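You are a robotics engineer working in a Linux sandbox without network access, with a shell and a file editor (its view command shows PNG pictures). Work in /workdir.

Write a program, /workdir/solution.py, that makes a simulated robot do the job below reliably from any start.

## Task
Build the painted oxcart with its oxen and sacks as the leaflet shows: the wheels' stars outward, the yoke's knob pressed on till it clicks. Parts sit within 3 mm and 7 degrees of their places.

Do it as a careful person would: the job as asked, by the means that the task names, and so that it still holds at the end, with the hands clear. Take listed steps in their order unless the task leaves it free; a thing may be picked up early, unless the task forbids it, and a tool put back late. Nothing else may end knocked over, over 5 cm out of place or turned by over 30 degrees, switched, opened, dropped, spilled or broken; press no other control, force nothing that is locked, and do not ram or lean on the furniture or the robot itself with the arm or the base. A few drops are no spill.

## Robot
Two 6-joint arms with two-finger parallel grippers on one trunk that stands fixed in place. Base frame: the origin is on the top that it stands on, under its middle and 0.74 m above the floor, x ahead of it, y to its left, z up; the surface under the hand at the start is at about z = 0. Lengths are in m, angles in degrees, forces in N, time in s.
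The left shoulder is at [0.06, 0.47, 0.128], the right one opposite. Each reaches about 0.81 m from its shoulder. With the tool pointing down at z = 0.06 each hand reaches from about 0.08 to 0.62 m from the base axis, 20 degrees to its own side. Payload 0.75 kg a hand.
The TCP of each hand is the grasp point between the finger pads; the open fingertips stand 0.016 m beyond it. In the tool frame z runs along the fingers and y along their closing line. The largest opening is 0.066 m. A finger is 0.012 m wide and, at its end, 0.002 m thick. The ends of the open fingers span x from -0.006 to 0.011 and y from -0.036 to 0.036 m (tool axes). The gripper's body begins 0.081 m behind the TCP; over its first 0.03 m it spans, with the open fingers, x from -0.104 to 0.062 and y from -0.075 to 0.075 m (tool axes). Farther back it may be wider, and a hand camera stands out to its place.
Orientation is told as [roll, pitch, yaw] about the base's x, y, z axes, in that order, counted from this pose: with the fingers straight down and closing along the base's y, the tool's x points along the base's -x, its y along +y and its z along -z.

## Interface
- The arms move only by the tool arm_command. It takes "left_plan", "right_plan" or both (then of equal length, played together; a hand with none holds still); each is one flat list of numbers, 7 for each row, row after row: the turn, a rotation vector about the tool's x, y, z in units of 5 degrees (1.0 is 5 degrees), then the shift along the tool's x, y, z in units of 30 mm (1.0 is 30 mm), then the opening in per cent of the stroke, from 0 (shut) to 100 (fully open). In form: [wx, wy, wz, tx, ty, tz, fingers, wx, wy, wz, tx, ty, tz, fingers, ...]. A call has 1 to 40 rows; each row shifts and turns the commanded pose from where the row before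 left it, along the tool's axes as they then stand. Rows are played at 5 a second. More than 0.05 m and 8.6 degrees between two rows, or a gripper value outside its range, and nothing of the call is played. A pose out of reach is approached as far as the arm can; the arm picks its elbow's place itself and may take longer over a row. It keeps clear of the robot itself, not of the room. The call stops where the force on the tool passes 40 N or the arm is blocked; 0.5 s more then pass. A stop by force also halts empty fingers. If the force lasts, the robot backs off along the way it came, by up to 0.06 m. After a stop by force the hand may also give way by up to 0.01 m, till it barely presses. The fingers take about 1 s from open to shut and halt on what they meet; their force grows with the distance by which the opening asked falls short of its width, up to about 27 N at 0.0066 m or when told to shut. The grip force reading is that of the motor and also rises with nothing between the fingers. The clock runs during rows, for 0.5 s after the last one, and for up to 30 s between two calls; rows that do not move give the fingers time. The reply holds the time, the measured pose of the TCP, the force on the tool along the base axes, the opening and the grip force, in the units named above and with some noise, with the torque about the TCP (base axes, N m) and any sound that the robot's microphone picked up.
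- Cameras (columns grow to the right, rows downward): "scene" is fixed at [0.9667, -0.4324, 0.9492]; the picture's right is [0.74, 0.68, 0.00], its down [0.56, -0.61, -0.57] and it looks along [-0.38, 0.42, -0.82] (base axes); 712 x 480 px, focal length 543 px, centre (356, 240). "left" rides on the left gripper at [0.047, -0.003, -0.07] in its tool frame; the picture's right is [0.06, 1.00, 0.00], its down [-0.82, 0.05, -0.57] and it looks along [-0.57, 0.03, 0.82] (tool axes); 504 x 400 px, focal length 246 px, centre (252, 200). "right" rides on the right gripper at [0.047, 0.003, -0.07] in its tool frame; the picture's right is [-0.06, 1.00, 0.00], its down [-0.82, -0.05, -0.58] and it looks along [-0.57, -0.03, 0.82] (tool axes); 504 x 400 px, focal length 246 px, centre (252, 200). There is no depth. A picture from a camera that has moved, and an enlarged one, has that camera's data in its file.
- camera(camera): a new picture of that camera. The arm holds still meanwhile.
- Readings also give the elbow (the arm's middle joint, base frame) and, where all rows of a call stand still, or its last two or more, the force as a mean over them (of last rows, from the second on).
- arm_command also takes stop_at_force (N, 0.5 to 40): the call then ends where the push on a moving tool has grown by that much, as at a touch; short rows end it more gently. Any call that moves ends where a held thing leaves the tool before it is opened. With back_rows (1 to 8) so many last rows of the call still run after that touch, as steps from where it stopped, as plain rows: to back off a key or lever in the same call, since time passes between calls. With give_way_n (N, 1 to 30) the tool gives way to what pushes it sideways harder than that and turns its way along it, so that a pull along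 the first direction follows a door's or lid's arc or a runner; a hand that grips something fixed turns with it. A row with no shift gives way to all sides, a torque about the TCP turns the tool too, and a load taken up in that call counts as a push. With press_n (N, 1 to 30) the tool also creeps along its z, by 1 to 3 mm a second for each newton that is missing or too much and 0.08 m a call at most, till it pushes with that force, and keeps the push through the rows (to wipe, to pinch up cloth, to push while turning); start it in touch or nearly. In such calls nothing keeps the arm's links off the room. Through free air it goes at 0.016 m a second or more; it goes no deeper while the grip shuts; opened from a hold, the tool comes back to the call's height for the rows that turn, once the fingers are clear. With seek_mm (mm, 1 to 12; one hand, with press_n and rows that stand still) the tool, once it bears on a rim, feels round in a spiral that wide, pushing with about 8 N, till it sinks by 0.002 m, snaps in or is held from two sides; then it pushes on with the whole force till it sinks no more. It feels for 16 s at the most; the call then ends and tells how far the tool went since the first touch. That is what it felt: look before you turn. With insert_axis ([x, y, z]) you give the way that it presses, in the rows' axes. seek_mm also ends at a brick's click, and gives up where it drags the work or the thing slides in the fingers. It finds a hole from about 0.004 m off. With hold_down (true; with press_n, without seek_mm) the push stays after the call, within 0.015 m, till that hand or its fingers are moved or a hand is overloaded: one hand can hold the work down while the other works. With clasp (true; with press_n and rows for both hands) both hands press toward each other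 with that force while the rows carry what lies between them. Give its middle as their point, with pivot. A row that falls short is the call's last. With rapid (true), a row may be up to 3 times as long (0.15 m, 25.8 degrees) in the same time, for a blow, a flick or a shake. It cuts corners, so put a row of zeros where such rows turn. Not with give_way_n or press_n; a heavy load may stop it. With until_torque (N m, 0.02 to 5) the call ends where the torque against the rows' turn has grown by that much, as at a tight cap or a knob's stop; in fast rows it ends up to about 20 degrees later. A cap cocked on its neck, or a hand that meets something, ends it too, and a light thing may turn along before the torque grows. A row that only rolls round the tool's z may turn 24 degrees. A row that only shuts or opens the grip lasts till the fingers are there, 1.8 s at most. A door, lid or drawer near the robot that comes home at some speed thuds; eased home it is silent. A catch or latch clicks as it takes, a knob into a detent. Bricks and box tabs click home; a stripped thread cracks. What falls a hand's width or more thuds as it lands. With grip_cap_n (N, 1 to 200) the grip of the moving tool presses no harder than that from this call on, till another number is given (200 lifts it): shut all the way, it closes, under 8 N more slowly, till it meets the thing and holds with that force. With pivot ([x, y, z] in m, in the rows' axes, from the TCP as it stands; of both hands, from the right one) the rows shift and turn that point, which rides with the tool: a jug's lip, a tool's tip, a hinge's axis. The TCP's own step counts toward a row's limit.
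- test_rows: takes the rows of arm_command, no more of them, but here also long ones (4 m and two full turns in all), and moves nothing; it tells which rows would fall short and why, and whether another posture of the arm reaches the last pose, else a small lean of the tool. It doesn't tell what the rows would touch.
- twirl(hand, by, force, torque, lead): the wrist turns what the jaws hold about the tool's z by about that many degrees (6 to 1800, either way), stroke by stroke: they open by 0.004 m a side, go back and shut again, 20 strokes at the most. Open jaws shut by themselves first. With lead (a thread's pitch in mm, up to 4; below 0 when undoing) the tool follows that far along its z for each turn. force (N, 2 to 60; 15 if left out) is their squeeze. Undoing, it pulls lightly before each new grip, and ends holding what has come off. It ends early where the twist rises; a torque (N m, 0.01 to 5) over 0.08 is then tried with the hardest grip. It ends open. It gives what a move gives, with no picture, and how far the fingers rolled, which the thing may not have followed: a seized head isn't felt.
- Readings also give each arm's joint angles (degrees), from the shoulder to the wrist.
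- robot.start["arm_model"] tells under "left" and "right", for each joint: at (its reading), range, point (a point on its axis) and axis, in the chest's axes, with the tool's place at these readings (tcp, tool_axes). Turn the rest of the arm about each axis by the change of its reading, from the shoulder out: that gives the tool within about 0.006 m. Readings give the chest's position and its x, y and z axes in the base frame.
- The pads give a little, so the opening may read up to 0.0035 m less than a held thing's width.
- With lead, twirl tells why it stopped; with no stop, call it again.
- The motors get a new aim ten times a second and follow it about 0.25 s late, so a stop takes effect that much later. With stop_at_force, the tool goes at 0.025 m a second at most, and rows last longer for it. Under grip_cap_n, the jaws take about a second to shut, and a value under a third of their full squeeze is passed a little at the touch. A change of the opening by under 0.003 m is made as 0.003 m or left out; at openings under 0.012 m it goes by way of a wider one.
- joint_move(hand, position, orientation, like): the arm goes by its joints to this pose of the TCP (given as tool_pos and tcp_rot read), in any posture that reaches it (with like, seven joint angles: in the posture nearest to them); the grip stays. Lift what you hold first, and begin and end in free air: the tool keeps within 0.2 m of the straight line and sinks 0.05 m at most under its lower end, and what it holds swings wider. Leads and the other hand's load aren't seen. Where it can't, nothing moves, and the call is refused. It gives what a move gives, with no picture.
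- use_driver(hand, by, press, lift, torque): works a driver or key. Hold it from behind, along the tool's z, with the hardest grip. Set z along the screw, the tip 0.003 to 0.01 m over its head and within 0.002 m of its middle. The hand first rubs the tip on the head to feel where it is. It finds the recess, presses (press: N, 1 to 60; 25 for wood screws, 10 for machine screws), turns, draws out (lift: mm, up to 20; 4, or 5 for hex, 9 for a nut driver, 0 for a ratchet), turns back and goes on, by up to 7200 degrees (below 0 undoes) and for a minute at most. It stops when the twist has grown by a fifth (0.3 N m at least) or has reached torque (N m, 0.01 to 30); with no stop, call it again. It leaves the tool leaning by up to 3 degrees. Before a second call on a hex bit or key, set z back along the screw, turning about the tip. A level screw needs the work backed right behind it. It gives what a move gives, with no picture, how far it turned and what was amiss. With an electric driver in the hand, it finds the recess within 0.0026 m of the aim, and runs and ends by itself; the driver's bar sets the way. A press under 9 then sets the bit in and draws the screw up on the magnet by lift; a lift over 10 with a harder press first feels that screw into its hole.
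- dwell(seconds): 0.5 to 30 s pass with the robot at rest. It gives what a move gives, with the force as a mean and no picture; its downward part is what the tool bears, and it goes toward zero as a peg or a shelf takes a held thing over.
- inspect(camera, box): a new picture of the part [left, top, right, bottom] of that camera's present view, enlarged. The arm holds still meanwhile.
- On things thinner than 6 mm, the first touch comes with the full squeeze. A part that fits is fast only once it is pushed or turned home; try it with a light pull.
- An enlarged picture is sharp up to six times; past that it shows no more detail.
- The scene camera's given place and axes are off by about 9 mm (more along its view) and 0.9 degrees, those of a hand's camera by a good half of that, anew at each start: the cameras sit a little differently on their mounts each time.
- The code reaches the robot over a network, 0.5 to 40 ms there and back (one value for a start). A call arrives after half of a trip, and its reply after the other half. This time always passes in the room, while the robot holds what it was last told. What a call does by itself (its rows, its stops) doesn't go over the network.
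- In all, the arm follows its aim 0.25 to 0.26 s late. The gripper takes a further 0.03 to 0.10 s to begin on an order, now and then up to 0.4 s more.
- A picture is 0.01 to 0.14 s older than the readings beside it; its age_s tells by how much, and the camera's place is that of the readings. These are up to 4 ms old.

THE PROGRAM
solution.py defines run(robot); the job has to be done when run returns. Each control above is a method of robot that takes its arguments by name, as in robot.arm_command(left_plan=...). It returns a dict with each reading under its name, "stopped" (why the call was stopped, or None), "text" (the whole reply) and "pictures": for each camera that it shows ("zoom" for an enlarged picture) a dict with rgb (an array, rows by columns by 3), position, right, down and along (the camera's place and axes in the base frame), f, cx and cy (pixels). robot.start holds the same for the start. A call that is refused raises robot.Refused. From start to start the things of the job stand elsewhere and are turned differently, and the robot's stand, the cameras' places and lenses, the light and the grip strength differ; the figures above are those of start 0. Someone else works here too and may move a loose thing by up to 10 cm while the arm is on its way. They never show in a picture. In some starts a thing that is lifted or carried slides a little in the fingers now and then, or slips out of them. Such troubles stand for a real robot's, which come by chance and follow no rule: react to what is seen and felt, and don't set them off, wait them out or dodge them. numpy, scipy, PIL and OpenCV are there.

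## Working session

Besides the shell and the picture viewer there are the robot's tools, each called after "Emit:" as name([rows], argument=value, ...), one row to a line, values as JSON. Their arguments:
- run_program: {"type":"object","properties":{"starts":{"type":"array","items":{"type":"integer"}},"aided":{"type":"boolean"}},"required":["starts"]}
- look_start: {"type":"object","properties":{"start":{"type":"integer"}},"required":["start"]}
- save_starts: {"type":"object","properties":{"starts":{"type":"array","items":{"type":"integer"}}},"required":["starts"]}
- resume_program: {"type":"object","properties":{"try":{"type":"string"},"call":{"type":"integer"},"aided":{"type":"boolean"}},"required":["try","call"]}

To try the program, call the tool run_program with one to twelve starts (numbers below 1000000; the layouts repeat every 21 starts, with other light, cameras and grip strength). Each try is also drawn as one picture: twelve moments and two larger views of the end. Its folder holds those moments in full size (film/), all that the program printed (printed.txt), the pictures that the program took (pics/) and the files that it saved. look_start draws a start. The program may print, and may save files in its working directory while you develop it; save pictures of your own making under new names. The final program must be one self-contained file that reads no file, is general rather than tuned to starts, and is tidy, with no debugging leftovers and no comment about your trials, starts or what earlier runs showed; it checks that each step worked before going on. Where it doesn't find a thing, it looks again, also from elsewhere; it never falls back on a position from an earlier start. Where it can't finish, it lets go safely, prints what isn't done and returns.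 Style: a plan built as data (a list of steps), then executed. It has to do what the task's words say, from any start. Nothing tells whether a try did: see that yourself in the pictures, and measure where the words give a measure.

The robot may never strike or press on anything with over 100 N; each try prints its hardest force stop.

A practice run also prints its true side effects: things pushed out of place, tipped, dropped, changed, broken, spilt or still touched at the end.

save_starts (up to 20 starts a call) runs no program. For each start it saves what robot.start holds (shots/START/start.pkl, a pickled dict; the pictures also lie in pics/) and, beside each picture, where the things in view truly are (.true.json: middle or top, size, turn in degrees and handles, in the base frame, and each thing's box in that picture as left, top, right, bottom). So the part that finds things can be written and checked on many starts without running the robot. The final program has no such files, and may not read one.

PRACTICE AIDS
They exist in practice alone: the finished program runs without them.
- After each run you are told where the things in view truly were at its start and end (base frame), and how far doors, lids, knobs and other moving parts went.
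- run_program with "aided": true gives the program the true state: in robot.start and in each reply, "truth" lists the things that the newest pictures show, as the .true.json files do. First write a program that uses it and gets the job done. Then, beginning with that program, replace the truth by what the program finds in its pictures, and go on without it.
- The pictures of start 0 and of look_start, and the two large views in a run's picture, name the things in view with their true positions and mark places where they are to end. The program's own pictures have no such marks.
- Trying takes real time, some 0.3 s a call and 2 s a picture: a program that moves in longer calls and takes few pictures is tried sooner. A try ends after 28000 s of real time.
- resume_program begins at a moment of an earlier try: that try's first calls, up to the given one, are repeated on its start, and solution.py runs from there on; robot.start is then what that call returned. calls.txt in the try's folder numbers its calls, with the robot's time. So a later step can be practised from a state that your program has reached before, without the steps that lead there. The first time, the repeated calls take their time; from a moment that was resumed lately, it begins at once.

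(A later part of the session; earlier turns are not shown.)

```bash
cd /workdir; cat src/a_geom.py src/b_shape.py src/c_parts.py
```

```text
"""Builds the painted oxcart: finds each part in the pictures, plans a grip, sets the part in and checks it."""
import itertools
import time  # dev
from collections import Counter, defaultdict, namedtuple
from functools import lru_cache

import cv2
import numpy as np
from scipy import ndimage
from scipy.spatial import ConvexHull
from scipy.spatial.transform import Rotation

MM = 0.001
DEG = np.pi / 180
EX, EY, EZ = np.eye(3)
BOTH = (-1, 1)
TWIST_UNITS = np.array([DEG] * 3 + [MM] * 3)
SIDE = {"left": 1, "right": -1}
OTHER = {"left": "right", "right": "left"}


# ---------------------------------------------------------------- rigid motions

def unit(v):
    v = np.asarray(v, float)
    return v / np.maximum(np.linalg.norm(v, axis=-1, keepdims=True), 1e-12)


def norm(v):
    return np.linalg.norm(v, axis=-1)


def rot(vector):
    """Rotation matrix of a rotation vector (radians)."""
    return cv2.Rodrigues(np.asarray(vector, float))[0]


def rotvec(matrix):
    return Rotation.from_matrix(matrix).as_rotvec()


def pose(position=(0, 0, 0), rotation=None):
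    out = np.eye(4)
    out[:3, 3] = position
    if rotation is not None:
        out[:3, :3] = rotation
    return out


def flat_pose(x, y, z, yaw=0.0):
    return pose((x, y, z), rot(EZ * yaw))


def inv(t):
    return pose(-t[:3, :3].T @ t[:3, 3], t[:3, :3].T)


def carry(t, points):
    return np.asarray(points, float) @ t[:3, :3].T + t[:3, 3]


def shifted(t, by):
    return pose(t[:3, 3] + by, t[:3, :3])


def nudged(t, twist):
    """The pose turned about its own origin and shifted, both in base axes."""
    return pose(t[:3, 3] + twist[3:], rot(twist[:3]) @ t[:3, :3])


def twist_between(a, b):
    """The twist that nudges pose a to pose b."""
    return np.r_[rotvec(b[:3, :3] @ a[:3, :3].T), b[:3, 3] - a[:3, 3]]


def gap_between(a, b):
    twist = twist_between(a, b)
    return norm(twist[3:]), norm(twist[:3])


def yaw_of(t):
    return np.arctan2(t[1, 0], t[0, 0])


def wrap(angle):
    return (angle + np.pi) % (2 * np.pi) - np.pi


def line(a, b, step, turn):
    """Poses from a (left out) to b, no farther apart than step and turn."""
    twist = twist_between(a, b)
    count = max(1, int(np.ceil(max(norm(twist[3:]) / step, norm(twist[:3]) / turn))))
    return [nudged(a, twist * (i + 1) / count) for i in range(count)]


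def spread(*sizes):
    """Covariance of a pose from its spreads: three in degrees, three in mm."""
    return np.diag((TWIST_UNITS * sizes) ** 2)


def tool_rotation(closing, approach):
    z = unit(approach)
    y = unit(closing - z * (closing @ z))
    return np.stack([np.cross(y, z), y, z], 1)


# ---------------------------------------------------------------- arm kinematics

DOWN = np.diag([-1.0, 1.0, -1.0])
UPPER_ARM, UPPER_BEND, FOREARM, WRIST = 0.3059, 11.22 * DEG, 0.300, 0.1998
JOINT_LOW = np.array([-100, -60, -80, -150, 15, -160]) * DEG
JOINT_HIGH = np.array([100, 67, 68, 150, 118, 160]) * DEG
FLANGE = np.array([[0.0, 0, 1], [0, 1, 0], [-1, 0, 0]])


def arm_frames(shoulder, q):
    """Tool pose, with each joint's axis and a point on it, for the joint angles q."""
    axes, points = [], []
    r, p = np.eye(3), np.array(shoulder, float)
    upper = UPPER_ARM * np.array([np.sin(UPPER_BEND), 0, np.cos(UPPER_BEND)])
    links = (0 * EX, upper, 0 * EX, FOREARM * EX, 0 * EX, WRIST * EX)
    for axis, angle, link in zip((EZ, EY, EY, EX, EY, EX), q, links):
        axes.append(r @ axis)
        points.append(p)
        r = r @ rot(axis * angle)
        p = p + r @ link
    return pose(p, r @ FLANGE), np.array(axes), np.array(points)


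def jacobian(shoulder, q):
    tool, axes, points = arm_frames(shoulder, q)
    return np.vstack([axes.T, np.cross(axes, tool[:3, 3] - points).T])


def gravity_torques(q):
    tool, axes, points = arm_frames((0, 0, 0), q)
    links = ((0.8, 0.3 * points[1] + 0.7 * points[2], 1), (0.75, 0.38 * points[2] + 0.62 * points[4], 2),
             (0.75, 0.6 * points[4] + 0.4 * tool[:3, 3], 5))
    return sum(mass * (np.cross(centre - points, -9.8 * EZ) * axes).sum(1) * (np.arange(6) <= last)
               for mass, centre, last in links)


def joints_for(shoulder, tools):
    """Joint angles (elbow up, wrist bent down) and shoulder-wrist span for tool poses."""
    tools = np.asarray(tools)
    w = tools[..., :3, 3] - WRIST * tools[..., :3, 2] - shoulder
    span = norm(w)
    d = np.clip(span, 0.05, UPPER_ARM + FOREARM - 1e-6)
    q1 = np.arctan2(w[..., 1], w[..., 0])
    lift = np.arccos((UPPER_ARM ** 2 + d ** 2 - FOREARM ** 2) / (2 * UPPER_ARM * d))
    inner = np.arccos((UPPER_ARM ** 2 + FOREARM ** 2 - d ** 2) / (2 * UPPER_ARM * FOREARM))
    q2 = np.arctan2(np.hypot(w[..., 0], w[..., 1]), w[..., 2]) - lift - UPPER_BEND
    q3 = np.pi / 2 - inner + UPPER_BEND
    s1, c1, s, c = np.sin(q1), np.cos(q1), np.sin(q2 + q3), np.cos(q2 + q3)
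    fore = np.stack([np.stack([c1 * c, s1 * c, -s], -1), np.stack([-s1, c1, 0 * s], -1),
                     np.stack([c1 * s, s1 * s, c], -1)], -2)
    m = fore @ tools[..., :3, :3] @ FLANGE.T
    q4 = np.arctan2(m[..., 1, 0], -m[..., 2, 0])
    q5 = np.arccos(np.clip(m[..., 0, 0], -1, 1))
    q6 = np.arctan2(m[..., 0, 1], m[..., 0, 2])
    return np.stack([q1, q2, q3, q4, q5, q6], -1), span


def read_joints(reply, hand):
    """The reply's joint angles in the sense that arm_frames uses."""
    a = np.array(reply[hand + "_joint angles"])[[0, 1, 3, 4, 5, 6]] * DEG
    s = -SIDE[hand]
    return a * [s, 1, 1, s, 1, s] - [0, 0, np.pi / 2, 0, 0, 0]


def read_tool(reply, hand):
    turn = Rotation.from_euler("xyz", reply[hand + "_tcp_rot"], degrees=True).as_matrix()
    return pose(reply[hand + "_tool_pos"], turn @ DOWN)


# ---------------------------------------------------------------- shapes (drawn in mm)

def box(x0, x1, y0, y1, z0, z1):
    return np.array(list(itertools.product((x0, x1), (y0, y1), (z0, z1))), float)


def bevelled(corners, by):
    inward = by * np.sign(corners.mean(0) - corners)
    return np.vstack([corners + inward * (1 - axis) for axis in np.eye(3)])


def post(x, y, half, z0, z1):
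    return box(x - half, x + half, y - half, y + half, z0, z1)


def turned(profile, at=(0, 0, 0), axis=2, sides=24):
    """A solid of revolution from (height, radius) pairs."""
    a = np.arange(sides) * 2 * np.pi / sides
    rings = [np.stack([r * np.cos(a), r * np.sin(a), h + 0 * a], 1) for h, r in profile]
    return np.roll(np.vstack(rings), axis + 1, 1) + at


def sawn(outline, half, y=0):
    """A slab across y from an (x, z) outline."""
    return np.array([(x, y + s * half, z) for x, z in outline for s in (-1, 1)], float)


def mirrored(outline):
    return list(outline) + [(-x, z) for x, z in outline]


class Shape:
    """Painted convex pieces, with what is needed to draw them and to keep clear of them."""

    def __init__(self, pieces):
        self.paints = np.array([paint for paint, _ in pieces])
        self.corners, self.faces, self.triangles, edges = [], [], [], []
        for index, (_, points) in enumerate(pieces):
            points = points * MM
            hull = ConvexHull(points)
            planes, face = np.unique(hull.equations.round(6) + 0.0, axis=0, return_inverse=True)
            self.corners.append(points[hull.vertices])
            self.faces.append(planes)
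            self.triangles.extend(points[hull.simplices])
            for i, k in itertools.product(range(len(face)), range(3)):
                j = hull.neighbors[i, k]
                if i < j and planes[face[i], :3] @ planes[face[j], :3] < 0.9999:
                    a, b = points[np.delete(hull.simplices[i], k)]
                    edges.append(np.r_[a, b, planes[face[i], :3], planes[face[j], :3], index])
        self.edges = np.array(edges)
        self.points = np.vstack(self.corners)
        self.lows = np.array([c.min(0) for c in self.corners])
        self.highs = np.array([c.max(0) for c in self.corners])
        self.middle = (self.points.min(0) + self.points.max(0)) / 2
        self.radius = norm(self.points - self.middle).max()
        self.bounds = box(*np.c_[self.points.min(0), self.points.max(0)].ravel())

    @lru_cache(maxsize=None)
    def skin(self, spacing):
        """Points about this far apart all over the surface."""
        points = [self.points]
        for a, b, c in self.triangles:
            count = 1 + int(norm([b - a, c - a, c - b]).max() / spacing)
            u, v = np.tril_indices(count + 1)
            points.append(a + (np.outer(u - v, b - a) + np.outer(v, c - a)) / count)
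        points = np.vstack(points)
        return points[np.unique((points / spacing).round(), axis=0, return_index=True)[1]]

    def cast(self, origin, rays):
        """Depth, piece and surface normal where each ray first meets the shape."""
        depth, piece, normal = np.full(len(rays), np.inf), np.full(len(rays), -1), np.zeros((len(rays), 3))
        to = (self.lows + self.highs) / 2 - origin
        near = norm(to) ** 2 - (unit(rays) @ to.T) ** 2 < (norm(self.highs - self.lows) / 2) ** 2
        for k in np.flatnonzero(near.any(0)):
            rows, planes = np.flatnonzero(near[:, k]), self.faces[k]
            rate = rays[rows] @ planes[:, :3].T + 1e-12
            t = -(planes[:, :3] @ origin + planes[:, 3]) / rate
            entries = np.where(rate < 0, t, -np.inf)
            enter = entries.max(1)
            hit = (enter < np.where(rate > 0, t, np.inf).min(1)) & (enter > 0) & (enter < depth[rows])
            rows = rows[hit]
            depth[rows], piece[rows], normal[rows] = enter[hit], k, planes[entries[hit].argmax(1), :3]
        return depth, piece, normal

    def clearance(self, points, far):
        """How far each point stays outside the shape, up to far."""
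        out, columns = np.full(len(points), far), points.T.copy()
        for low, high, planes in zip(self.lows, self.highs, self.faces):
            rows = np.flatnonzero(((columns > low[:, None] - far) & (columns < high[:, None] + far)).all(0))
            if len(rows):
                out[rows] = np.minimum(out[rows], (planes[:, :3] @ columns[:, rows] + planes[:, 3:]).max(0))
        return out


class Frame:
    """A pose in the base frame, which may ride on another frame."""

    def __init__(self, local=None, carrier=None):
        self.local, self.carrier = local, carrier

    @property
    def pose(self):
        return self.carrier.pose @ self.local if self.carrier else self.local

    @pose.setter
    def pose(self, place):
        self.local = inv(self.carrier.pose) @ place if self.carrier else place

    def ride_on(self, carrier):
        place, self.carrier = self.pose, carrier
        self.pose = place

    def chain(self):
        return [self] + (self.carrier.chain() if self.carrier else [])


class Body(Frame):
    def __init__(self, kind, local=None, carrier=None):
        super().__init__(local, carrier)
        self.kind, self.shape = kind, SHAPES[kind]

    @property
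    def middle(self):
        return carry(self.pose, self.shape.middle)


def clearance(points, bodies, far):
    """How far each point stays clear of the table and the bodies, up to far."""
    flat = points.reshape(-1, 3)
    least, columns = np.minimum(flat[:, 2], far), flat.T.copy()
    for body in bodies:
        corners = carry(body.pose, body.shape.bounds)
        rows = np.flatnonzero(((columns > corners.min(0)[:, None] - far) & (columns < corners.max(0)[:, None] + far)).all(0))
        if len(rows):
            least[rows] = np.minimum(least[rows], body.shape.clearance(carry(inv(body.pose), flat[rows]), far))
    return least.reshape(points.shape[:-1])


# ---------------------------------------------------------------- paints

# Ranges of hue (degrees), saturation and brightness.
PAINTS = {
    "red": (7, 18, 0.5, 1, 55, 255), "crimson": (-12, 5, 0.5, 1, 45, 255),
    "yellow": (38, 54, 0.68, 1, 55, 255), "brass": (33, 50, 0.6, 1, 30, 255),
    "green": (100, 175, 0.3, 1, 12, 160), "blue": (200, 250, 0.25, 1, 15, 220),
    "tan": (31, 42, 0.42, 0.7, 55, 220), "wood": (23, 33, 0.45, 0.85, 40, 220),
    "plate": (12, 25, 0.3, 0.9, 20, 95), "felt": (40, 170, 0, 0.27, 55, 200),
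    "white": (20, 90, 0, 0.3, 120, 255), "black": (-180, 180, 0, 0.33, 0, 55),
    "finger": (-180, 180, 0, 0.45, 0, 90), "hole": (-180, 180, 0, 1, 0, 80),
    "star": (-180, 180, 0, 1, 90, 255), "page": (20, 90, 0, 0.3, 100, 255), "sheen": (20, 58, 0.45, 1, 22, 255)}


def features(rgb):
    """Hue, chroma and brightness."""
    rgb = np.asarray(rgb, np.float32)
    hsv = cv2.cvtColor(rgb.reshape(1, -1, 3), cv2.COLOR_RGB2HSV).reshape(rgb.shape)
    return np.stack([hsv[..., 0], hsv[..., 1] * hsv[..., 2], hsv[..., 2]], -1)


def likeness(feature, paint):
    """How well these colours pass for the paint, from 0 to 1."""
    hue, chroma, value = np.moveaxis(feature, -1, 0)
    h0, h1, s0, s1, v0, v1 = PAINTS[paint]
    off_hue = np.maximum(np.abs((hue - (h0 + h1) / 2 + 180) % 360 - 180) - (h1 - h0) / 2, 0)
    saturation = chroma / (value + 8)
    off = ((off_hue / (1.2 + 130 / (chroma + 1))) ** 2
           + ((saturation - np.clip(saturation, s0, s1)) / 0.08) ** 2
           + (np.log((value + 8) / (np.clip(value, v0, v1) + 8)) / 0.22) ** 2)
    return 1 / (1 + off / 3) ** 2


# ---------------------------------------------------------------- the kit and the gripper (mm)

FELT_TOP, PLATE_TOP, DECK_TOP = 10, 16, 92
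AXLE_X, AXLE_Z, POLE_PIN_X = -75, 68, 115


def bed_pieces():
    pieces = [
        ("plate", bevelled(box(-153.9, 153.9, -87.9, 87.9, 0, 15.7), 1)), ("plain", post(AXLE_X, 0, 12, 15, 60)),
        ("red", box(-143.8, -6.2, -51, 51, 78.2, DECK_TOP)), ("yellow", box(-6.2, 126.9, -6, 6, 78.3, 89.9)),
        ("blue", box(-83.9, -66.1, -54.4, 54.4, 60.1, 78.2)), ("brass", post(POLE_PIN_X, 0, 3, 89.9, 101.5)),
        ("brass", turned([(101, 2.4), (109.4, 2.4), (111, 1.5)], (POLE_PIN_X, 0, 0), sides=12)),
        ("wood", turned([(-88.8, 6), (88.8, 6)], (AXLE_X, 0, AXLE_Z), axis=1))]
    for s in BOTH:
        pieces += [("hole", post(AXLE_X + a * 58, s * 40, 5.1, DECK_TOP, DECK_TOP + 0.02)) for a in BOTH]
        pieces += [("hole", turned([(5, 2.2), (6.01, 2.2)], (AXLE_X, s * 80, AXLE_Z), sides=12))]
        pieces += [("plate", box(x0, x1, s * y0, s * y1, 15, 21.5)) for x0, x1, y0, y1 in (
            (23.5, 116.5, 20.6, 24.3), (23.5, 116.5, 55.7, 59.4), (23.5, 27.5, 20.6, 59.4), (112.5, 116.5, 20.6, 59.4))]
    return pieces


def tray_pieces(inward):
    pieces = [("felt", box(-69.0, 239.5, -104.6, 174.4, 0, FELT_TOP)), ("wood", box(-34.8, 34.8, -9.8, 9.8, 10, 22)),
              ("wood", box(-49.8, -30.2, 75.2, 124.8, 10, 22)), ("wood", box(-29.3, 29.3, -80.5, -59.5, 10, 31.0)),
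              ("plain", box(-42, 42, -74, -66, 10, 18)), ("wood", turned([(10, 8.9), (27, 8.9)], (105, -70, 0)))]
    pieces += [("wood", turned([(10, 13.4), (24.5, 13.4)], (105, y, 0))) for y in (-10, 50)]
    return [(paint, points * [1, inward, 1]) for paint, points in pieces]


def racked_parts(inward):
    """The parts that a tray holds in its racks, with their places on it."""
    return [("side", flat_pose(0, 0, 0.01)), ("gate", flat_pose(-0.04, 0.1 * inward, 0.01, np.pi / 2)),
            ("wheel", pose((0, -0.0695 * inward, 0.061), tool_rotation(EZ, -inward * EY))),
            ("stake", flat_pose(0.105, -0.01 * inward, 0.024)), ("stake", flat_pose(0.105, 0.05 * inward, 0.024))]


def ox_pieces(hide):
    trunk = [(18.6, 65.0), (6.7, 73.5), (-56.35, 65.0), (-59.65, 48.55), (-52.35, 33.2), (-7, 28.9), (18.6, 34.15)]
    pieces = [(hide, sawn(trunk, 13.5)), (hide, sawn([(39.2, 66.3), (18.6, 65.0), (18.6, 36), (39.2, 49.55)], 8.5)),
              (hide, sawn([(39.2, 68.55), (39.2, 48), (56.3, 40), (62.85, 46), (50.95, 68.55)], 9.9)),
              ("green", box(-57.7, 24.95, -14.3, 14.3, 0, 5.85))]
    for s in BOTH:
        pieces += [(hide, box(x - 4.7, x + 4.7, s * 4.6, s * 12.2, 5.85, 34)) for x in (10.75, -47.1)]
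        pieces += [("horn", np.vstack([box(44, 50, s * 9, s * 10, 62, 68), box(45, 49, s * 18, s * 20, 67, 71),
                                       box(47, 49, s * 22, s * 23, 80, 81)]))]
    return pieces


def yoke_pieces():
    cuts = [(0, 0), (20.45, 0.15), (32.95, 5), (47.2, 5), (60.05, -0.15), (67, 2.1)]
    pieces = [("yellow" if i == 2 else "blue", sawn([(s * x, z + h) for x, z in cuts[i:i + 2] for h in (0, 11.85)], 6.5))
              for i in range(5) for s in BOTH]
    return pieces + [("blue", turned([(0, 9.45), (11.85, 9.45)])), ("hole", post(0, 0, 3.0, -0.02, 12.2))]


def panel_pieces(paint, half, inner, crest):
    """A painted border round a patterned field, under a curved crest."""
    outer = crest[0][0]
    return [("pattern", box(-inner, inner, -half, half, 5, 35.3)), (paint, box(-inner, inner, -half, half, 0, 5)),
            (paint, sawn(mirrored([(outer, 35.3), *crest]), half)),
            *((paint, box(s * inner, s * outer, -half, half, 0, 35.3)) for s in BOTH)]


def finger_pieces(side):
    def slab(rows):
        return np.array([(x, side * y, z) for x, z, back in rows for y in (0.108 * (16 - z) - 0.1, back)])

    blade = [(-0.6, 16, 0.6), (9.4, 16, 0.6), (-18.7, -31.6, 21.7), (18.9, -31.6, 21.7),
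             (-25.7, -50, 26.2), (22.6, -50, 26.2)]
    knuckle = [(16.7, -33.4, 22.2), (24.9, -40.4, 23.9), (27.4, -44.8, 24.9), (27.4, -49.8, 26.2),
               (22.9, -55.7, 26), (15, -55, 26)]
    return [("finger", slab(blade)), ("finger", slab(knuckle)), ("robot", box(-19, 19, side * 7, side * 25, -72, -50))]


PIECES = {
    "bed": bed_pieces(), "right tray": tray_pieces(1), "left tray": tray_pieces(-1),
    "leaflet": [("page", sawn([(0, 7), (-150, 266), (-153, 265), (-3, 6)], 210.5)),
                ("plain", sawn([(-250, 0), (-153, 260), (-4, 0)], 209))],
    "wheel": [("black", turned([(-3.95, 50.9), (3.95, 50.9)], sides=64)),
              ("red", turned([(-3.97, 50), (-3.95, 50)], sides=64)),
              ("star", turned([(3.95, 50), (3.97, 50)], sides=64)),
              ("blue", turned([(3.95, 10.35), (12.8, 10.35)])), ("hole", turned([(-4, 6.25), (12.82, 6.25)]))],
    "linchpin": [("yellow", turned([(15, 6.17), (25.9, 6.17), (27.1, 4.7), (28.4, 2.9), (29.5, 0.5)])),
                 ("brass", turned([(0, 1.97), (15, 1.97)], sides=12))],
    "stake": [("green", post(0, 0, 4.05, 0, 51.75)), ("green", post(0, 0, 4.95, -11.45, 0))] + [
        ("green", np.vstack([box(2.8, 8.0, 2.8, 8.0, 0, 44.55), box(4.95, 8.0, 4.95, 8.0, 0, 49.75)]) * [a, b, 1])
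        for a in BOTH for b in BOTH],
    "side": panel_pieces("red", 2.4, 45.4, [(52.85, 40.05), (49, 42.6), (27, 45.7), (0, 46.65)]),
    "gate": panel_pieces("blue", 2.4, 28.3, [(35.1, 44.0), (30, 51), (17, 57.95), (0, 60.55)]),
    "sack": [("tan", turned([(0, 17.9), (6, 23), (20, 23.85), (32, 23.85), (44, 20.65), (54, 8.65)])),
             ("tan", turned([(54, 6), (67.65, 12.5)], sides=12)),
             ("crimson", turned([(54.7, 8.75), (58.6, 8.75)], sides=12)),
             ("green", turned([(15.95, 23.85), (19.6, 23.85)])), ("green", turned([(23.7, 23.85), (27.4, 23.85)]))],
    "white ox": ox_pieces("white"), "black ox": ox_pieces("black"), "yoke": yoke_pieces(),
    "knob": [("crimson", turned([(0, 7.7), (9.45, 7.7)])),
             ("crimson", turned([(9.45, 7.4), (15.0, 7.4), (16.5, 0.25)])),
             ("hole", turned([(-0.02, 3), (0, 3)], sides=12))],
    "finger 1": finger_pieces(1), "finger -1": finger_pieces(-1),
    "palm": [("robot", box(-24, 24, -75, 75, -100, -70)), ("robot", box(-32, 32, -30, 30, -210, -95)),
             ("robot", box(-104, -30, -25, 25, -145, -88))],
    "lens": [("robot", sawn([(39, -72), (51, -60), (63, -72), (65, -86), (20, -83), (20, -74)], 11))],
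    "work space": [("plain", box(-165, 165, -135, 135, 0, 200))],
    "shade": [("plain", box(AXLE_X - 55, AXLE_X + 55, -32, 32, DECK_TOP, DECK_TOP + 30))],
    "link": [("robot", box(-35, 335, -30, 30, -30, 30))]}
PIECES.update({f"full {hand} tray": tray_pieces(-side) + [
    (paint, carry(place, points * MM) / MM) for kind, place in racked_parts(-side) for paint, points in PIECES[kind]]
    for hand, side in SIDE.items()})
SHAPES = {name: Shape(pieces) for name, pieces in PIECES.items()}

# A hold is a point to pinch, the line that the jaws close along, the width there, a cost, and the
# angles by which the tapering fingers may lean on the part.
Hold = namedtuple("Hold", "point closing width cost")
# A kind has a telling paint, a symmetry about its z (0: round), the sides it may rest on, and holds.
Kind = namedtuple("Kind", "paint fold rests holds", defaults=((),))
UPRIGHT = (0, 0, -1)
OXEN = ("white ox", "black ox")
OX_RESTS = (UPRIGHT, (0, 1, -0.1), (0, -1, -0.1))
OX_HOLDS = (Hold((7, 0, 58), EY, 27, 0.5), Hold((-15, 0, 56), EY, 27, 0), Hold((-36, 0, 54), EY, 27, 1),
            Hold((-15, 7, 50), EZ, 41, 1), Hold((-15, -7, 50), EZ, 41, 1))
KINDS = {
    "bed": Kind("red", 1, (UPRIGHT,)), "leaflet": Kind("page", 1, (UPRIGHT,)),
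    **{name: Kind("felt", 1, (UPRIGHT,)) for name in SHAPES if name.endswith("tray")},
    "wheel": Kind("black", 0, (UPRIGHT, (0.22, 0, 0.98), (1, 0, 0)),
                  (Hold((34, 0, 0), EZ, 8, 0), Hold((0, 0, 10), EX, 21, 4))),
    "linchpin": Kind("yellow", 0, (UPRIGHT, (1, 0, -0.12)),
                     (Hold((0, 0, 21.5), EX, 12, 0), Hold((0, 2, 21.5), EX, 12, 2))),
    "stake": Kind("green", 4, (UPRIGHT, (1, 0, 0)),
                  (Hold((0, 0, 25), EX, 16, 0), Hold((0, 0, 39), EX, 16, 0.3), Hold((0, 0, 6), EX, 16, 2))),
    "side": Kind("red", 2, (UPRIGHT, (0, 1, 0)),
                 (Hold((0, 0, 33), EY, 4.6, 0), Hold((28, 0, 33), EY, 4.6, 2),
                  Hold((0, 2.2, 23.4), EZ, 47, 2))),
    "gate": Kind("blue", 2, (UPRIGHT, (0, 1, 0)),
                 (Hold((0, 0, 42), EY, 4.6, 0), Hold((0, 0, 52), EY, 4.6, 0.7),
                  Hold((20, 0, 46), EY, 4.6, 2), Hold((24, 0, 12), EY, 4.6, 2),
                  Hold((0, 2.2, 30.2), EZ, 60, 2))),
    "sack": Kind("tan", 0, (UPRIGHT, (1, 0, 0)), (Hold((0, 0, 59), EX, 22, 0), Hold((0, 0, 28), EX, 47, 0))),
    "white ox": Kind("white", 1, OX_RESTS, OX_HOLDS), "black ox": Kind("black", 1, OX_RESTS, OX_HOLDS),
    "yoke": Kind("blue", 2, (UPRIGHT, (0, 1, 0), (0, 0, 1)),
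                 (*(Hold((0, 0, 7.5), rot(EZ * turn * DEG) @ EY, 19, abs(turn) / 40) for turn in (0, -20, 20)),
                  Hold((22, 0, 8), EY, 13, 2), Hold((40, 0, 11), EY, 13, 3), Hold((40, 0, 11), EZ, 12, 3))),
    "knob": Kind("crimson", 0, (UPRIGHT, (1, 0, 0), (0, 0, 1)),
                 (Hold((0, 0, 8.5), EX, 15.3, 0), Hold((0, 2.5, 8.5), EX, 15.3, 2.5)))}


def nearest_twin(kind, place, like):
    """Of the poses that look the same as place, the one that is turned most like the other."""
    m, fold = place[:3, :3].T @ like[:3, :3], KINDS[kind].fold
    turn = np.arctan2(m[1, 0] - m[0, 1], m[0, 0] + m[1, 1])
    return place @ flat_pose(0, 0, 0, turn - wrap(turn * fold) / fold if fold else turn)


def mismatch(kind, a, b):
    """Distance and angle between two poses of a kind of thing."""
    middle = pose(SHAPES[kind].middle)
    return gap_between(nearest_twin(kind, a, b) @ middle, b @ middle)


# ---------------------------------------------------------------- the plan

# Each step sets a kind of part at a place on the bed. The part goes in along way; it meets its seat
# depth mm before it is home, and comes straight from lead mm before that.
Step = namedtuple("Step", "name kind place way depth lead")


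def standing(name, kind, x, y, z, yaw, depth, lead):
    return Step(name, kind, flat_pose(x * MM, y * MM, z * MM, yaw * DEG), -EZ, depth * MM, lead * MM)


PLAN = [
    *(Step(f"{side} wheel", "wheel", pose(np.array([AXLE_X, s * 59.2, AXLE_Z + 0.8]) * MM, tool_rotation(EZ, s * EY)),
           -s * EY, 33.6 * MM, 14 * MM) for side, s in SIDE.items()),
    *(standing(f"{side} linchpin", "linchpin", AXLE_X, s * 80, 59, 0, 15, 16) for side, s in SIDE.items()),
    *(standing(f"{end} {side} stake", "stake", AXLE_X + e * 58, s * 40, DECK_TOP, 0, 12, 16)
      for end, e in (("front", 1), ("rear", -1)) for side, s in SIDE.items()),
    *(standing(f"{side} side", "side", AXLE_X, s * 40, DECK_TOP, 0, 53, 16) for side, s in SIDE.items()),
    standing("front gate", "gate", AXLE_X + 58, 0, DECK_TOP, 90, 53, 16),
    standing("rear gate", "gate", AXLE_X - 58, 0, DECK_TOP, 90, 53, 16),
    standing("front sack", "sack", AXLE_X + 27, 0, DECK_TOP, 0, 0, 75),
    standing("rear sack", "sack", AXLE_X - 27, 0, DECK_TOP, 0, 0, 75),
    standing("white ox", "white ox", 86.6, -40, PLATE_TOP + 0.7, 0, 5.5, 25),
    standing("black ox", "black ox", 86.6, 40, PLATE_TOP + 0.7, 0, 5.5, 25),
    standing("yoke", "yoke", POLE_PIN_X, 0, 90, 90, 21, 16),
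    standing("knob", "knob", POLE_PIN_X, 0, 102, 0, 9, 16)]
```

```bash
cd /workdir; cat src/d_see.py src/e_find.py src/f_arm.py
```

```text
# ---------------------------------------------------------------- pictures

def camera_pose(shot):
    axes = np.stack([shot["right"], shot["down"], shot["along"]], 1)
    return pose(shot["position"], Rotation.from_matrix(axes).as_matrix())


class Picture:
    def __init__(self, shot, eye):
        self.rgb, self.eye, self.f = np.asarray(shot["rgb"]), eye, shot["f"]
        self.centre = np.array([shot["cx"], shot["cy"]]) - 0.5
        self.size = np.array(self.rgb.shape[1::-1])

    def project(self, points):
        local = carry(inv(self.eye.pose), points)
        return self.centre + self.f * local[..., :2] / np.maximum(local[..., 2:], 1e-3), local[..., 2]

    def rays(self, pixels):
        flat = (np.asarray(pixels, float) - self.centre) / self.f
        return np.concatenate([flat, np.ones_like(flat[..., :1])], -1) @ self.eye.pose[:3, :3].T

    def shows(self, pixels, margin=0):
        return ((pixels >= margin) & (pixels <= self.size - 1 - margin)).all(-1)

    def may_show(self, body):
        pixel, depth = self.project(body.middle)
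        return depth > 0.01 and self.shows(pixel, -body.shape.radius * self.f / depth)

    def colours(self, pixels):
        grid = np.ascontiguousarray(pixels, np.float32).reshape(len(pixels), -1, 2)
        got = cv2.remap(self.rgb, grid, None, cv2.INTER_LINEAR, borderMode=cv2.BORDER_REPLICATE)
        return got.reshape(*np.shape(pixels)[:-1], 3).astype(np.float32)

    def cast(self, pixels, bodies):
        """Depth, body number, paint and normal of what the model expects at these pixels."""
        rays = self.rays(pixels)
        depth, which = np.full(len(rays), np.inf), np.full(len(rays), -1)
        paint, normal = np.full(len(rays), "", "U8"), np.zeros((len(rays), 3))
        origin, ways = self.eye.pose[:3, 3], unit(rays)
        for number, body in enumerate(bodies):
            to, r = body.middle - origin, body.pose[:3, :3]
            rows = np.flatnonzero(to @ to - (ways @ to) ** 2 < body.shape.radius ** 2)
            if len(rows) and norm(to) > 0.03:
                d, piece, n = body.shape.cast(carry(inv(body.pose), origin), rays[rows] @ r)
                hit = d < depth[rows]
                rows = rows[hit]
                depth[rows], which[rows], normal[rows] = d[hit], number, n[hit] @ r.T
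                paint[rows] = body.shape.paints[piece[hit]]
        return depth, which, paint, normal


def outline(picture, body, bodies, count=260):
    """Points on the edges of a body that should show: place, outward normal, paints on both sides."""
    e = body.shape.edges
    e = e[np.isin(body.shape.paints[e[:, 12].astype(int)], list(PAINTS))]
    view = carry(inv(body.pose), picture.eye.pose[:3, 3]) - e[:, :3]
    front_a, front_b = (e[:, 6:9] * view).sum(1) > 0, (e[:, 9:12] * view).sum(1) > 0
    e = e[(front_a != front_b) | (front_a & ((e[:, 6:9] * e[:, 9:12]).sum(1) < 0.5))]
    a, b = carry(body.pose, e[:, :3]), carry(body.pose, e[:, 3:6])
    lengths = np.r_[0, np.cumsum(norm(np.cross(b - a, unit(a - picture.eye.pose[:3, 3]))))]
    along = (np.arange(count * 12) + 0.5) / (count * 12) * lengths[-1]
    k = np.searchsorted(lengths, along) - 1
    points = a[k] + (b - a)[k] * ((along - lengths[k]) / np.diff(lengths)[k])[:, None]
    pixels, depth = picture.project(points)
    keep = np.flatnonzero(picture.shows(pixels, 5) & (depth > 0.02))
    if len(keep) < 3:
        return None
    spacing = lengths[-1] / (count * 12) * picture.f / np.median(depth[keep])
    keep = keep[::max(1, len(keep) // count, int(2 / spacing))]
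    points, pixels, depth, k = points[keep], pixels[keep], depth[keep], k[keep]
    tangent = unit(picture.project(points + 1e-4 * unit(b - a)[k])[0] - pixels)
    normals = tangent[:, ::-1] * [1, -1]
    bodies = [body] + [other for other in bodies if other is not body]
    n = len(points)
    sides = picture.cast(np.vstack([pixels - normals * 0.05, pixels + normals * 0.05,
                                    pixels - normals * 2.5, pixels + normals * 2.5]), bodies)
    d, which, paint, facing = (v.reshape(4, n, *v.shape[1:]) for v in sides)
    own = body.shape.paints[e[k, 12].astype(int)]
    mine = (which[:2] == 0) & (paint[:2] == own) & (np.abs(d[:2] - depth) < 0.6 * MM)
    inner, rows = np.where(mine[0], 0, 1), np.arange(n)
    outer = 1 - inner
    normals[inner == 1] *= -1
    flat = ((facing[0] * facing[1]).sum(1) > 0.7) | (own == "finger")
    keep = mine.any(0) & (d[:2].min(0) > depth - 0.6 * MM) & ~(flat & (paint[0] == paint[1]))
    keep &= paint[2 + inner, rows] == own
    return points[keep], normals[keep], own[keep], paint[2 + outer, rows][keep]


def find_edges(picture, points, normals, inner, outer, reach):
    """How far along its normal each expected edge truly lies (pixels), and how sure that is."""
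    pixels, depth = picture.project(points)
    span = float(np.clip(reach * picture.f / np.median(depth), 2.5, 150))
    step = max(1.0, span / 40)
    half = int(span / step) + 4
    t = np.arange(-half, half + 1) * step
    across = normals[:, None, ::-1] * [1, -1]
    spots = pixels[:, None] + t[:, None] * normals[:, None]
    colour = sum(picture.colours(spots + s * across) for s in (-1.2, 0, 1.2)) / 3
    colour = ndimage.gaussian_filter1d(colour, 0.7, axis=1)
    slope = norm(np.gradient(np.log(colour + 25), axis=1))
    score = slope ** 2 / (slope ** 2 + 0.05 ** 2) * (slope / (slope + 0.1)) ** 0.5
    for paint in np.unique(inner):
        rows = inner == paint
        feature, rim = features(colour[rows]), "sheen" if paint in ("yellow", "brass") else paint
        behind, ahead = np.roll(likeness(feature, rim), 2, 1), np.roll(likeness(feature, paint), -2, 1)
        same = (outer[rows] == paint)[:, None]
        score[rows] *= behind * np.where(same, ahead, 1 - 0.8 * ahead)
    peak = (slope >= np.roll(slope, 1, 1)) & (slope > np.roll(slope, -1, 1))
    score *= peak * np.exp(-0.5 * (t / span) ** 2) * (np.abs(t) <= span)
    best, rows = np.clip(score.argmax(1), 1, len(t) - 2), np.arange(len(points))
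    a, b, c = slope[rows, best - 1], slope[rows, best], slope[rows, best + 1]
    fine = np.clip(0.5 * (a - c) / np.minimum(a - 2 * b + c, -1e-6), -0.5, 0.5)
    return t[best] + fine * step, score[rows, best]


def fit(sights, loose, bodies, reaches):
    """Move the loose frames till the model's edges lie on those in the pictures.

    sights: (picture, body) pairs; loose: frame -> covariance of its pose; reaches: how far to search (mm).
    Returns for each sight how many edges agree and how many should show, and each frame's covariance.
    """
    slot = {frame: slice(6 * i, 6 * i + 6) for i, frame in enumerate(loose)}
    expected = {frame: Frame(frame.local, frame.carrier) for frame in loose}
    for reach in reaches:
        found = {}
        for picture, body in sights:
            seen = outline(picture, body, bodies)
            if seen is not None and len(seen[0]) >= 3:
                offset, sure = find_edges(picture, *seen, reach * MM)
                target = (picture.project(seen[0])[0] * seen[1]).sum(1) + offset
                found[picture, body] = carry(inv(body.pose), seen[0]), seen[1], target, sure
        for softness in (0.8, 0.5, 0.3, 0.2, 0.2):
            h, g = np.zeros((6 * len(slot),) * 2), np.zeros(6 * len(slot))
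            votes = {sight: (0, 0) for sight in sights}
            for frame, at in slot.items():
                h[at, at] = np.linalg.inv(loose[frame])
                g[at] = h[at, at] @ twist_between(frame.pose, expected[frame].pose)
            for (picture, body), (local, normals, target, sure) in found.items():
                points = carry(body.pose, local)
                pixels, depth = picture.project(points)
                miss = target - (pixels * normals).sum(1)
                zoom = picture.f / np.maximum(depth, 0.02)
                pull = np.c_[normals, -((pixels - picture.centre) * normals).sum(1) / picture.f]
                pull = zoom[:, None] * pull @ picture.eye.pose[:3, :3].T
                noise = np.hypot(0.5, 0.15 * MM * zoom)
                weight = sure / (1 + (miss / np.maximum(noise * 1.5, softness * reach * MM * zoom)) ** 2) ** 2
                weight /= noise ** 2 * (1 + len(miss) / 40)
                j = np.zeros((len(miss), len(g)))
                for frames, sign in ((body.chain(), 1), (picture.eye.chain(), -1)):
                    for frame in slot.keys() & frames:
                        j[:, slot[frame]] += sign * np.c_[np.cross(points - frame.pose[:3, 3], pull), pull]
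                h += j.T @ (j * weight[:, None])
                g += j.T @ (weight * miss)
                votes[picture, body] = np.sum((sure > 0.1) & (np.abs(miss) < 3 * noise)), len(miss)
            change = np.linalg.solve(h, g)
            for frame, at in slot.items():
                frame.pose = nudged(frame.pose, change[at])
    covariance = np.linalg.inv(h)
    return Fit(votes, {frame: covariance[at, at] for frame, at in slot.items()})


class Fit(namedtuple("Fit", "votes covariance")):
    def count(self, bodies, eye=None):
        """How many edges of these bodies agree, and how many should show."""
        return sum((np.array(vote) for (picture, body), vote in self.votes.items()
                    if body in bodies and eye in (None, picture.eye)), np.zeros(2))

    def share(self, bodies, eye=None):
        agreeing, expected = self.count(bodies, eye)
        return agreeing / (expected + 5)

    def merit(self, body):
        return self.count([body]) @ [1, -0.45]

    def credit(self, body, eye=None):
        """Like share, but a body that can't be seen counts as agreeing."""
        agreeing, expected = self.count([body], eye)
        return (agreeing + 12) / (expected + 12)


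# ---------------------------------------------------------------- finding things

TABLE = np.array([[0.24, -0.62], [0.78, 0.66]])


def shrunk(picture, scale):
    size = np.maximum((picture.size * min(scale, 1)).round().astype(int), 8)
    scale = size / picture.size
    cx, cy = (picture.centre + 0.5) * scale
    rgb = cv2.resize(picture.rgb, tuple(size.tolist()), interpolation=cv2.INTER_AREA)
    return Picture({"rgb": rgb, "f": picture.f * scale.mean(), "cx": cx, "cy": cy}, picture.eye)


def drawn(picture, bodies, low, high):
    """The paints and depths that the bodies would show in this part of the picture."""
    grid = np.stack(np.meshgrid(np.arange(low[0], high[0]), np.arange(low[1], high[1])), -1)
    depth, _, paint, _ = picture.cast(grid.reshape(-1, 2), bodies)
    return paint.reshape(grid.shape[:2]), depth.reshape(grid.shape[:2])


def claimed(known, paint):
    """Where the things that are already known may account for this paint."""
    return ndimage.binary_dilation(np.isin(known, [paint, "pattern", "star", "page", "finger", "robot"]))


class Evidence:
    """For each pixel of a shrunk picture, how much it speaks for each paint of a body."""

    def __init__(self, picture, body, others, pixels=24):
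        depth = picture.project(body.middle)[1]
        self.body, self.picture = body, shrunk(picture, pixels * depth / (picture.f * body.shape.radius))
        known, known_depth = drawn(self.picture, others, (0, 0), self.picture.size)
        self.hidden = known_depth < depth - body.shape.radius / 2
        feature, self.maps = features(self.picture.rgb), {}
        for paint in set(body.shape.paints) & set(PAINTS) - {"hole"}:
            like = likeness(feature, paint)
            weight = np.log((like + 0.1) / (max(like.mean(), 0.2) + 0.1))
            weight = np.where(claimed(known, paint), np.minimum(weight, 0), weight) * ~self.hidden
            self.maps[paint] = weight.astype(np.float32)

    def best_shift(self, place, span):
        """Slide the body's image by up to span pixels: summed evidence, its mean and the shift."""
        trial = Body(self.body.kind, place)
        corners = self.picture.project(carry(place, trial.shape.points))[0]
        corners = np.clip(corners, -span - 2, self.picture.size + span + 2)
        low, high = np.floor(corners.min(0)).astype(int), np.ceil(corners.max(0)).astype(int) + 1
        paints = drawn(self.picture, [trial], low, high)[0]
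        window = np.float32([[1, 0, span - low[0]], [0, 1, span - low[1]]])
        size = tuple((high - low + 2 * span).tolist())
        total = sum(cv2.matchTemplate(cv2.warpAffine(weight, window, size), np.float32(paints == paint), cv2.TM_CCORR)
                    for paint, weight in self.maps.items())
        _, score, _, at = cv2.minMaxLoc(total)
        free = cv2.warpAffine(np.float32(~self.hidden), window, size)[at[1]:, at[0]:][:len(paints), :paints.shape[1]]
        return score, score / (5 + (np.isin(paints, list(self.maps)) * free).sum()), np.array(at) - span

    def slide(self, place, span):
        """The pose slid level to where its image fits best, and the evidence for it."""
        score, _, shift = self.best_shift(place, span)
        middle, origin = carry(place, self.body.shape.middle), self.picture.eye.pose[:3, 3]
        ray = self.picture.rays(self.picture.project(middle)[0] + shift)
        return score, shifted(place, origin + ray * (middle[2] - origin[2]) / ray[2] - middle)


def floor_height(points, floors):
    """Height of the table, tray, plate or deck under each point."""
    height = np.zeros(np.shape(points)[:-1])
    for body in floors:
        local = carry(inv(body.pose), points)[..., :2]
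        for low, high in zip(body.shape.lows, body.shape.highs):
            if (high - low)[:2].min() > 0.08:
                over = ((local > low[:2]) & (local < high[:2])).all(-1) & (points[..., 2] > high[2])
                height = np.maximum(height, over * high[2])
    return height


def rest_rotations(kind, step):
    """Each way that a kind of thing may lie, at each heading that looks different."""
    for number, down in enumerate(KINDS[kind].rests):
        lying = Rotation.align_vectors([-EZ], [unit(down)])[0].as_matrix()
        fold = KINDS[kind].fold if abs(down[2]) == 1 else 1
        for yaw in np.arange(0, 360 / fold, step) if fold else [0]:
            yield number, rot(EZ * yaw * DEG) @ lying


def resting_on_ray(shape, rotation, origin, ray, floors):
    """The pose of a thing that lies on some floor with its middle on this ray."""
    half = (rotation @ shape.middle)[2] - (shape.points @ rotation[2]).min()
    for level in (DECK_TOP, PLATE_TOP, FELT_TOP, 0):
        middle = origin + ray * (level * MM + half - origin[2]) / ray[2]
        if floor_height(middle, floors) > (level - 1) * MM:
            break
    return pose(middle - rotation @ shape.middle, rotation)


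def commonness(rgb, region):
    """For each pixel, how many pixels of the region have nearly its colour."""
    light = np.log(rgb + 16.0)
    tone = np.stack([light[..., 1] / 0.15, (light[..., 0] - light[..., 1]) / 0.06 + 48,
                     (light[..., 1] - light[..., 2]) / 0.08 + 48], -1).astype(int) @ [10000, 100, 1]
    return np.bincount(tone[region], minlength=tone.max() + 1)[tone]


def likely_spots(picture, body, others, count):
    """Points over the table where patches of the body's telling paint are left unexplained."""
    paint, origin = KINDS[body.kind].paint, picture.eye.pose[:3, 3]
    known = drawn(picture, others, (0, 0), picture.size)[0]
    rays = picture.rays(np.stack(np.meshgrid(*map(np.arange, picture.size)), -1))
    height = min(body.shape.middle[2], 0.04) + FELT_TOP * MM
    depth = (height - origin[2]) / np.minimum(rays[..., 2], -0.05)
    spots = origin + rays * depth[..., None]
    inside = ((spots[..., :2] > TABLE[0]) & (spots[..., :2] < TABLE[1])).all(-1)
    if not inside.any():
        return
    size = min(body.shape.radius, 0.12) * picture.f / np.median(depth[inside])
    like = likeness(features(picture.rgb), paint) * (inside & ~claimed(known, paint))
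    like = like / (1 + commonness(picture.rgb, inside) / size ** 2)
    like = cv2.GaussianBlur(np.float32(like), None, max(size / 4, 1.0))
    for _ in range(count):
        _, peak, _, at = cv2.minMaxLoc(like)
        if peak < 0.04:
            return
        yield spots[at[1], at[0]]
        cv2.circle(like, at, int(size) + 3, 0, -1)


def in_plain_view(picture, body, others):
    """1 if most of the body's outline shows, down to 0 if it is all hidden."""
    showing, whole = (outline(picture, body, bodies) for bodies in (others, []))
    return min(1, len(showing[0]) / (0.6 * len(whole[0]) + 1)) if whole else 0


def identify(pictures, body, spot, others, floors):
    """Try each way that the body may lie near a spot; returns how well the best fits the pictures, and its pose."""
    picture, origin = pictures[0], pictures[0].eye.pose[:3, 3]
    trials = [(rest, resting_on_ray(body.shape, rotation, origin, spot - origin, floors))
              for rest, rotation in rest_rotations(body.kind, 12)]
    trial = Body(body.kind, trials[0][1])
    evidence = Evidence(picture, trial, others)
    ranked = sorted(((*evidence.slide(place, 26), rest) for rest, place in trials), key=lambda t: -t[0])
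    chosen, results = [], [(0.0, 0.0, None)]
    for score, place, rest in ranked:
        rivals = [other for other, other_rest in chosen if other_rest == rest]
        if score > 0.6 * ranked[0][0] > 0 and len(rivals) < 4 and all(
                mismatch(body.kind, place, other)[1] > 40 * DEG for other in rivals):
            chosen.append((place, rest))
    reach = np.clip(body.shape.radius / MM / 8, 2, 16)
    for place, _ in chosen[:8]:
        place = evidence.slide(place, 4)[1]
        trial.pose = resting_on_ray(body.shape, place[:3, :3], origin, carry(place, body.shape.middle) - origin, floors)
        lean, sights = 6 if floors else 1, [(each, trial) for each in pictures]
        for scale in (1, 0.7, 0.4):
            result = fit(sights, {trial: spread(lean, lean, 15, 20, 20, 3)}, others, (reach * scale, reach * scale * 0.6))
        agree = result.share([trial]) * in_plain_view(picture, trial, others)
        score, mean, _ = evidence.best_shift(trial.pose, 0)
        results.append((score * agree, agree * min(mean, 0.8) / 0.8, trial.pose))
    return max(results, key=lambda t: t[0])[1:]


# ---------------------------------------------------------------- one arm

STROKE = 0.066
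PINCH, TIP = np.array([[4, 0, 12.5], [4, 0, 16]]) * MM
# Flats of the fingers to press with, each with its z facing out, and the opening that leaves a groove along it.
FLATS = ((pose(TIP), 7 * MM), (pose(np.array([-9, 0, -6]) * MM, rot(EY * -69 * DEG)), 0.0))
LIFTING_JOINTS = np.array([False, True, True, False, False, False])
GRIPPER = (("finger -1", -1), ("finger 1", 1), ("palm", 0), ("lens", 0))


class Trouble(Exception):
    """Something didn't go as planned; the step is taken up again from a fresh look."""


class Arm:
    """Drives one soft arm, and learns from its pictures how far its readings are off."""

    STRAY = spread(0.3, 0.3, 0.3, 1.3, 1.3, 1.3)
    STIFFNESS = np.array([43, 265, 227, 78, 37, 10.4])
    DEAD_BAND = np.array([0.04, 0.1, 0.07, 0.12, 0.12, 0.2]) * DEG

    def __init__(self, robot, hand):
        self.robot, self.hand, start = robot, hand, robot.start
        self.q, reading = read_joints(start, hand), read_tool(start, hand)
        self.shoulder = np.array(start["chest position"]) + [0.06, 0.47 * SIDE[hand], 0]
        self.tool = Frame(reading)
        self.eye = Frame(inv(reading) @ camera_pose(start["pictures"][hand]), self.tool)
        self.links = [Body("link"), Body("link")]
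        self.bodies = [Body(kind, pose(), self.tool) for kind, _ in GRIPPER] + self.links
        self.fingers = self.bodies[:2]
        self.held, self.opening, self.clicked = None, STROKE, False
        # While the hand is among the things: the shift that gets it clear.
        self.way_out = None
        # Offsets of the six joints, of the arm's base, of the tool, and what strays from these near the last look.
        self.offsets, self.anchor = np.zeros(24), reading
        self.doubt = np.diag(np.r_[np.full(6, 2 * DEG) ** 2, np.diag(spread(0.3, 0.3, 0.3, 14, 14, 3)),
                                   np.diag(spread(0.5, 0.5, 0.5, 1.5, 1.5, 1.5)), np.diag(self.STRAY)])
        self.way = np.zeros(6)
        self.start_afresh()
        self.take(start)

    # -- where the tool truly is

    def nearness(self, tool):
        distance, angle = gap_between(tool, self.anchor)
        return np.exp(-distance / 0.25 - angle / 1.5)

    def mounts(self, offsets):
        return nudged(pose(self.shoulder), offsets[6:12]), nudged(pose(), offsets[12:18])

    def tool_at(self, q, offsets=None):
        offsets = self.offsets if offsets is None else offsets
        base, tip = self.mounts(offsets)
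        tool = base @ arm_frames((0, 0, 0), q + offsets[:6])[0] @ tip
        return nudged(tool, offsets[18:] * self.nearness(tool))

    def joints(self, tools):
        """Joint readings and spans that put the tool at these poses."""
        base, tip = self.mounts(self.offsets)
        q, span = joints_for(np.zeros(3), inv(base) @ tools @ inv(tip))
        return q - self.offsets[:6], span

    def expect(self):
        """Make ready for a look from here; returns the covariance of the tool's pose."""
        keep = np.r_[np.ones(18), np.full(6, min(self.nearness(self.tool.pose), 0.985))]
        self.offsets, self.doubt, self.anchor = self.offsets * keep, self.doubt * np.outer(keep, keep), self.tool.pose
        self.doubt[18:, 18:] += (1 - keep[-1] ** 2) * self.STRAY
        self.tool.pose = self.tool_at(self.q)
        slopes = self.slopes()
        return slopes @ self.doubt @ slopes.T

    def slopes(self):
        here = self.tool_at(self.q)
        return np.array([twist_between(here, self.tool_at(self.q, self.offsets + 1e-4 * e)) for e in np.eye(24)]).T / 1e-4

    def learn(self, covariance):
        """Take in that a look has put the tool where it now stands."""
        slopes = self.slopes()
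        expected = slopes @ self.doubt @ slopes.T
        gain = self.doubt @ slopes.T @ np.linalg.inv(expected)
        self.anchor = self.tool.pose
        for _ in range(3):
            self.offsets = self.offsets + gain @ twist_between(self.tool_at(self.q), self.tool.pose)
        self.doubt = self.doubt - gain @ (expected - covariance) @ gain.T

    def take(self, reply):
        rough = read_joints(reply, self.hand)
        miss = twist_between(arm_frames(self.shoulder, rough)[0], read_tool(reply, self.hand))
        scale = TWIST_UNITS * [0.05, 0.05, 0.05, 0.1, 0.1, 0.1]
        rate = jacobian(self.shoulder, rough) / scale[:, None]
        self.q = rough + np.linalg.solve(rate.T @ rate + np.eye(6) / (0.1 * DEG) ** 2, rate.T @ (miss / scale))
        self.width, self.tool.pose = reply[self.hand + "_width"], self.tool_at(self.q)
        self.force = np.array(reply[self.hand + "_wrist_force"])
        for s, finger in zip(BOTH, self.fingers):
            finger.local = pose(EY * s * self.width / 2)
        _, axes, points = arm_frames(self.shoulder + self.offsets[9:12], self.q + self.offsets[:6])
        for link, a, b in zip(self.links, points[1:3], points[[2, 4]]):
            link.pose = pose(a, tool_rotation(axes[1], np.cross(b - a, axes[1])))

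    # -- moving

    def lag(self, q, way):
        """How far weight and friction leave each joint from its command when it has moved this way."""
        load = gravity_torques(q)
        friction = [0.2, 0.45, 0.45, 0.2, 0.35, 0.33] + np.abs(load) * [0, 0.11, 0, 1.2, 0.3, 0]
        return (load * [0, 0.17, 0.05, 1.2, 0.7, 0] - way * friction) * DEG + self.bias + way * self.play

    def start_afresh(self):
        """Rows count from the robot's last command, which isn't told: work it out from where the free arm stands."""
        self.bias, self.play = np.zeros((2, 6))
        self.command = arm_frames(self.shoulder, self.q - self.lag(self.q, self.way))[0]

    def send(self, commands):
        rows = []
        for command in commands:
            for place in line(self.command, command, 0.045, 8 * DEG):
                move, self.command = inv(self.command) @ place, place
                rows.append([*rotvec(move[:3, :3]) / (5 * DEG), *move[:3, 3] / 0.03, 100 * self.opening / STROKE])
        for first in range(0, len(rows), 40):
            reply = self.robot.arm_command(**{self.hand + "_plan": np.ravel(rows[first:first + 40]).round(6).tolist()})
            self.take(reply)
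            self.clicked |= "click" in reply["text"] or "snap" in reply["text"]
            trace(self, reply)  # dev
            if reply["stopped"]:
                self.command, self.way = read_tool(reply, self.hand), 0 * self.way
                raise Trouble(f"the {self.hand} arm was stopped: {reply['stopped']}")

    def follow(self, path, gain=0.6):
        """Run through joint readings with commands that allow for the lag; gain is how much of the miss to learn."""
        way, slack, commands = self.way, self.q, []
        for q in path:
            way = np.where(np.abs(q - slack) > self.DEAD_BAND, np.sign(q - slack), way)
            slack = np.clip(slack, q - self.DEAD_BAND, q + self.DEAD_BAND)
            if not commands and (way != self.way)[1:3].any():
                commands.append(self.q - self.lag(self.q, 0.75 * way + 0.25 * self.way))
            commands.append(q - self.lag(q, way))
        self.way = way
        self.send([arm_frames(self.shoulder, q)[0] for q in commands])
        miss = np.clip(self.q - path[-1], -DEG, DEG)
        gain = np.where((miss * way > 0.4 * DEG) & LIFTING_JOINTS, 0.6, gain)
        self.bias = np.clip(self.bias + 0.65 * gain * miss, -2.5 * DEG, 2.5 * DEG)
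        self.play = np.clip(self.play + 0.35 * gain * miss * way, -0.6 * DEG, 0.6 * DEG)

    def path_through(self, tools):
        return self.joints(np.array([nudged(tool, -self.offsets[18:] * self.nearness(tool)) for tool in tools]))[0]

    def glide(self, target, step=0.008, gain=0.6):
        self.follow(self.path_through(line(self.tool.pose, target, step, 4 * DEG)), gain)

    def settle(self, target, within=1.0 * MM, tries=4):
        for _ in range(tries):
            if gap_between(self.tool.pose, target)[0] > within:
                self.glide(target)

    def bear(self, force, point):
        """Add to the force with which this point of the tool bears; the shoulder first has to overcome its friction."""
        command, lever = joints_for(self.shoulder, self.command)[0], point - self.tool.pose[:3, 3]
        torques = np.r_[np.cross(lever, force), force] @ jacobian(self.shoulder, self.q)
        shares = [1, 1, 0.7, 1, 1, 1] if (command - self.q)[1] > 0.3 * DEG else [0, 1, 0, 0, 0, 0]
        self.send([arm_frames(self.shoulder, command + torques * shares / self.STIFFNESS)[0]])

    def relax(self):
        self.way = np.zeros(6)
        self.send([arm_frames(self.shoulder, self.q - self.lag(self.q, self.way))[0]])

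    def grip(self, opening):
        self.opening = float(np.clip(opening, 0, STROKE))
        self.send([self.command])

    def holds_something(self):
        return self.opening == 0 and self.width > 2.2 * MM
```

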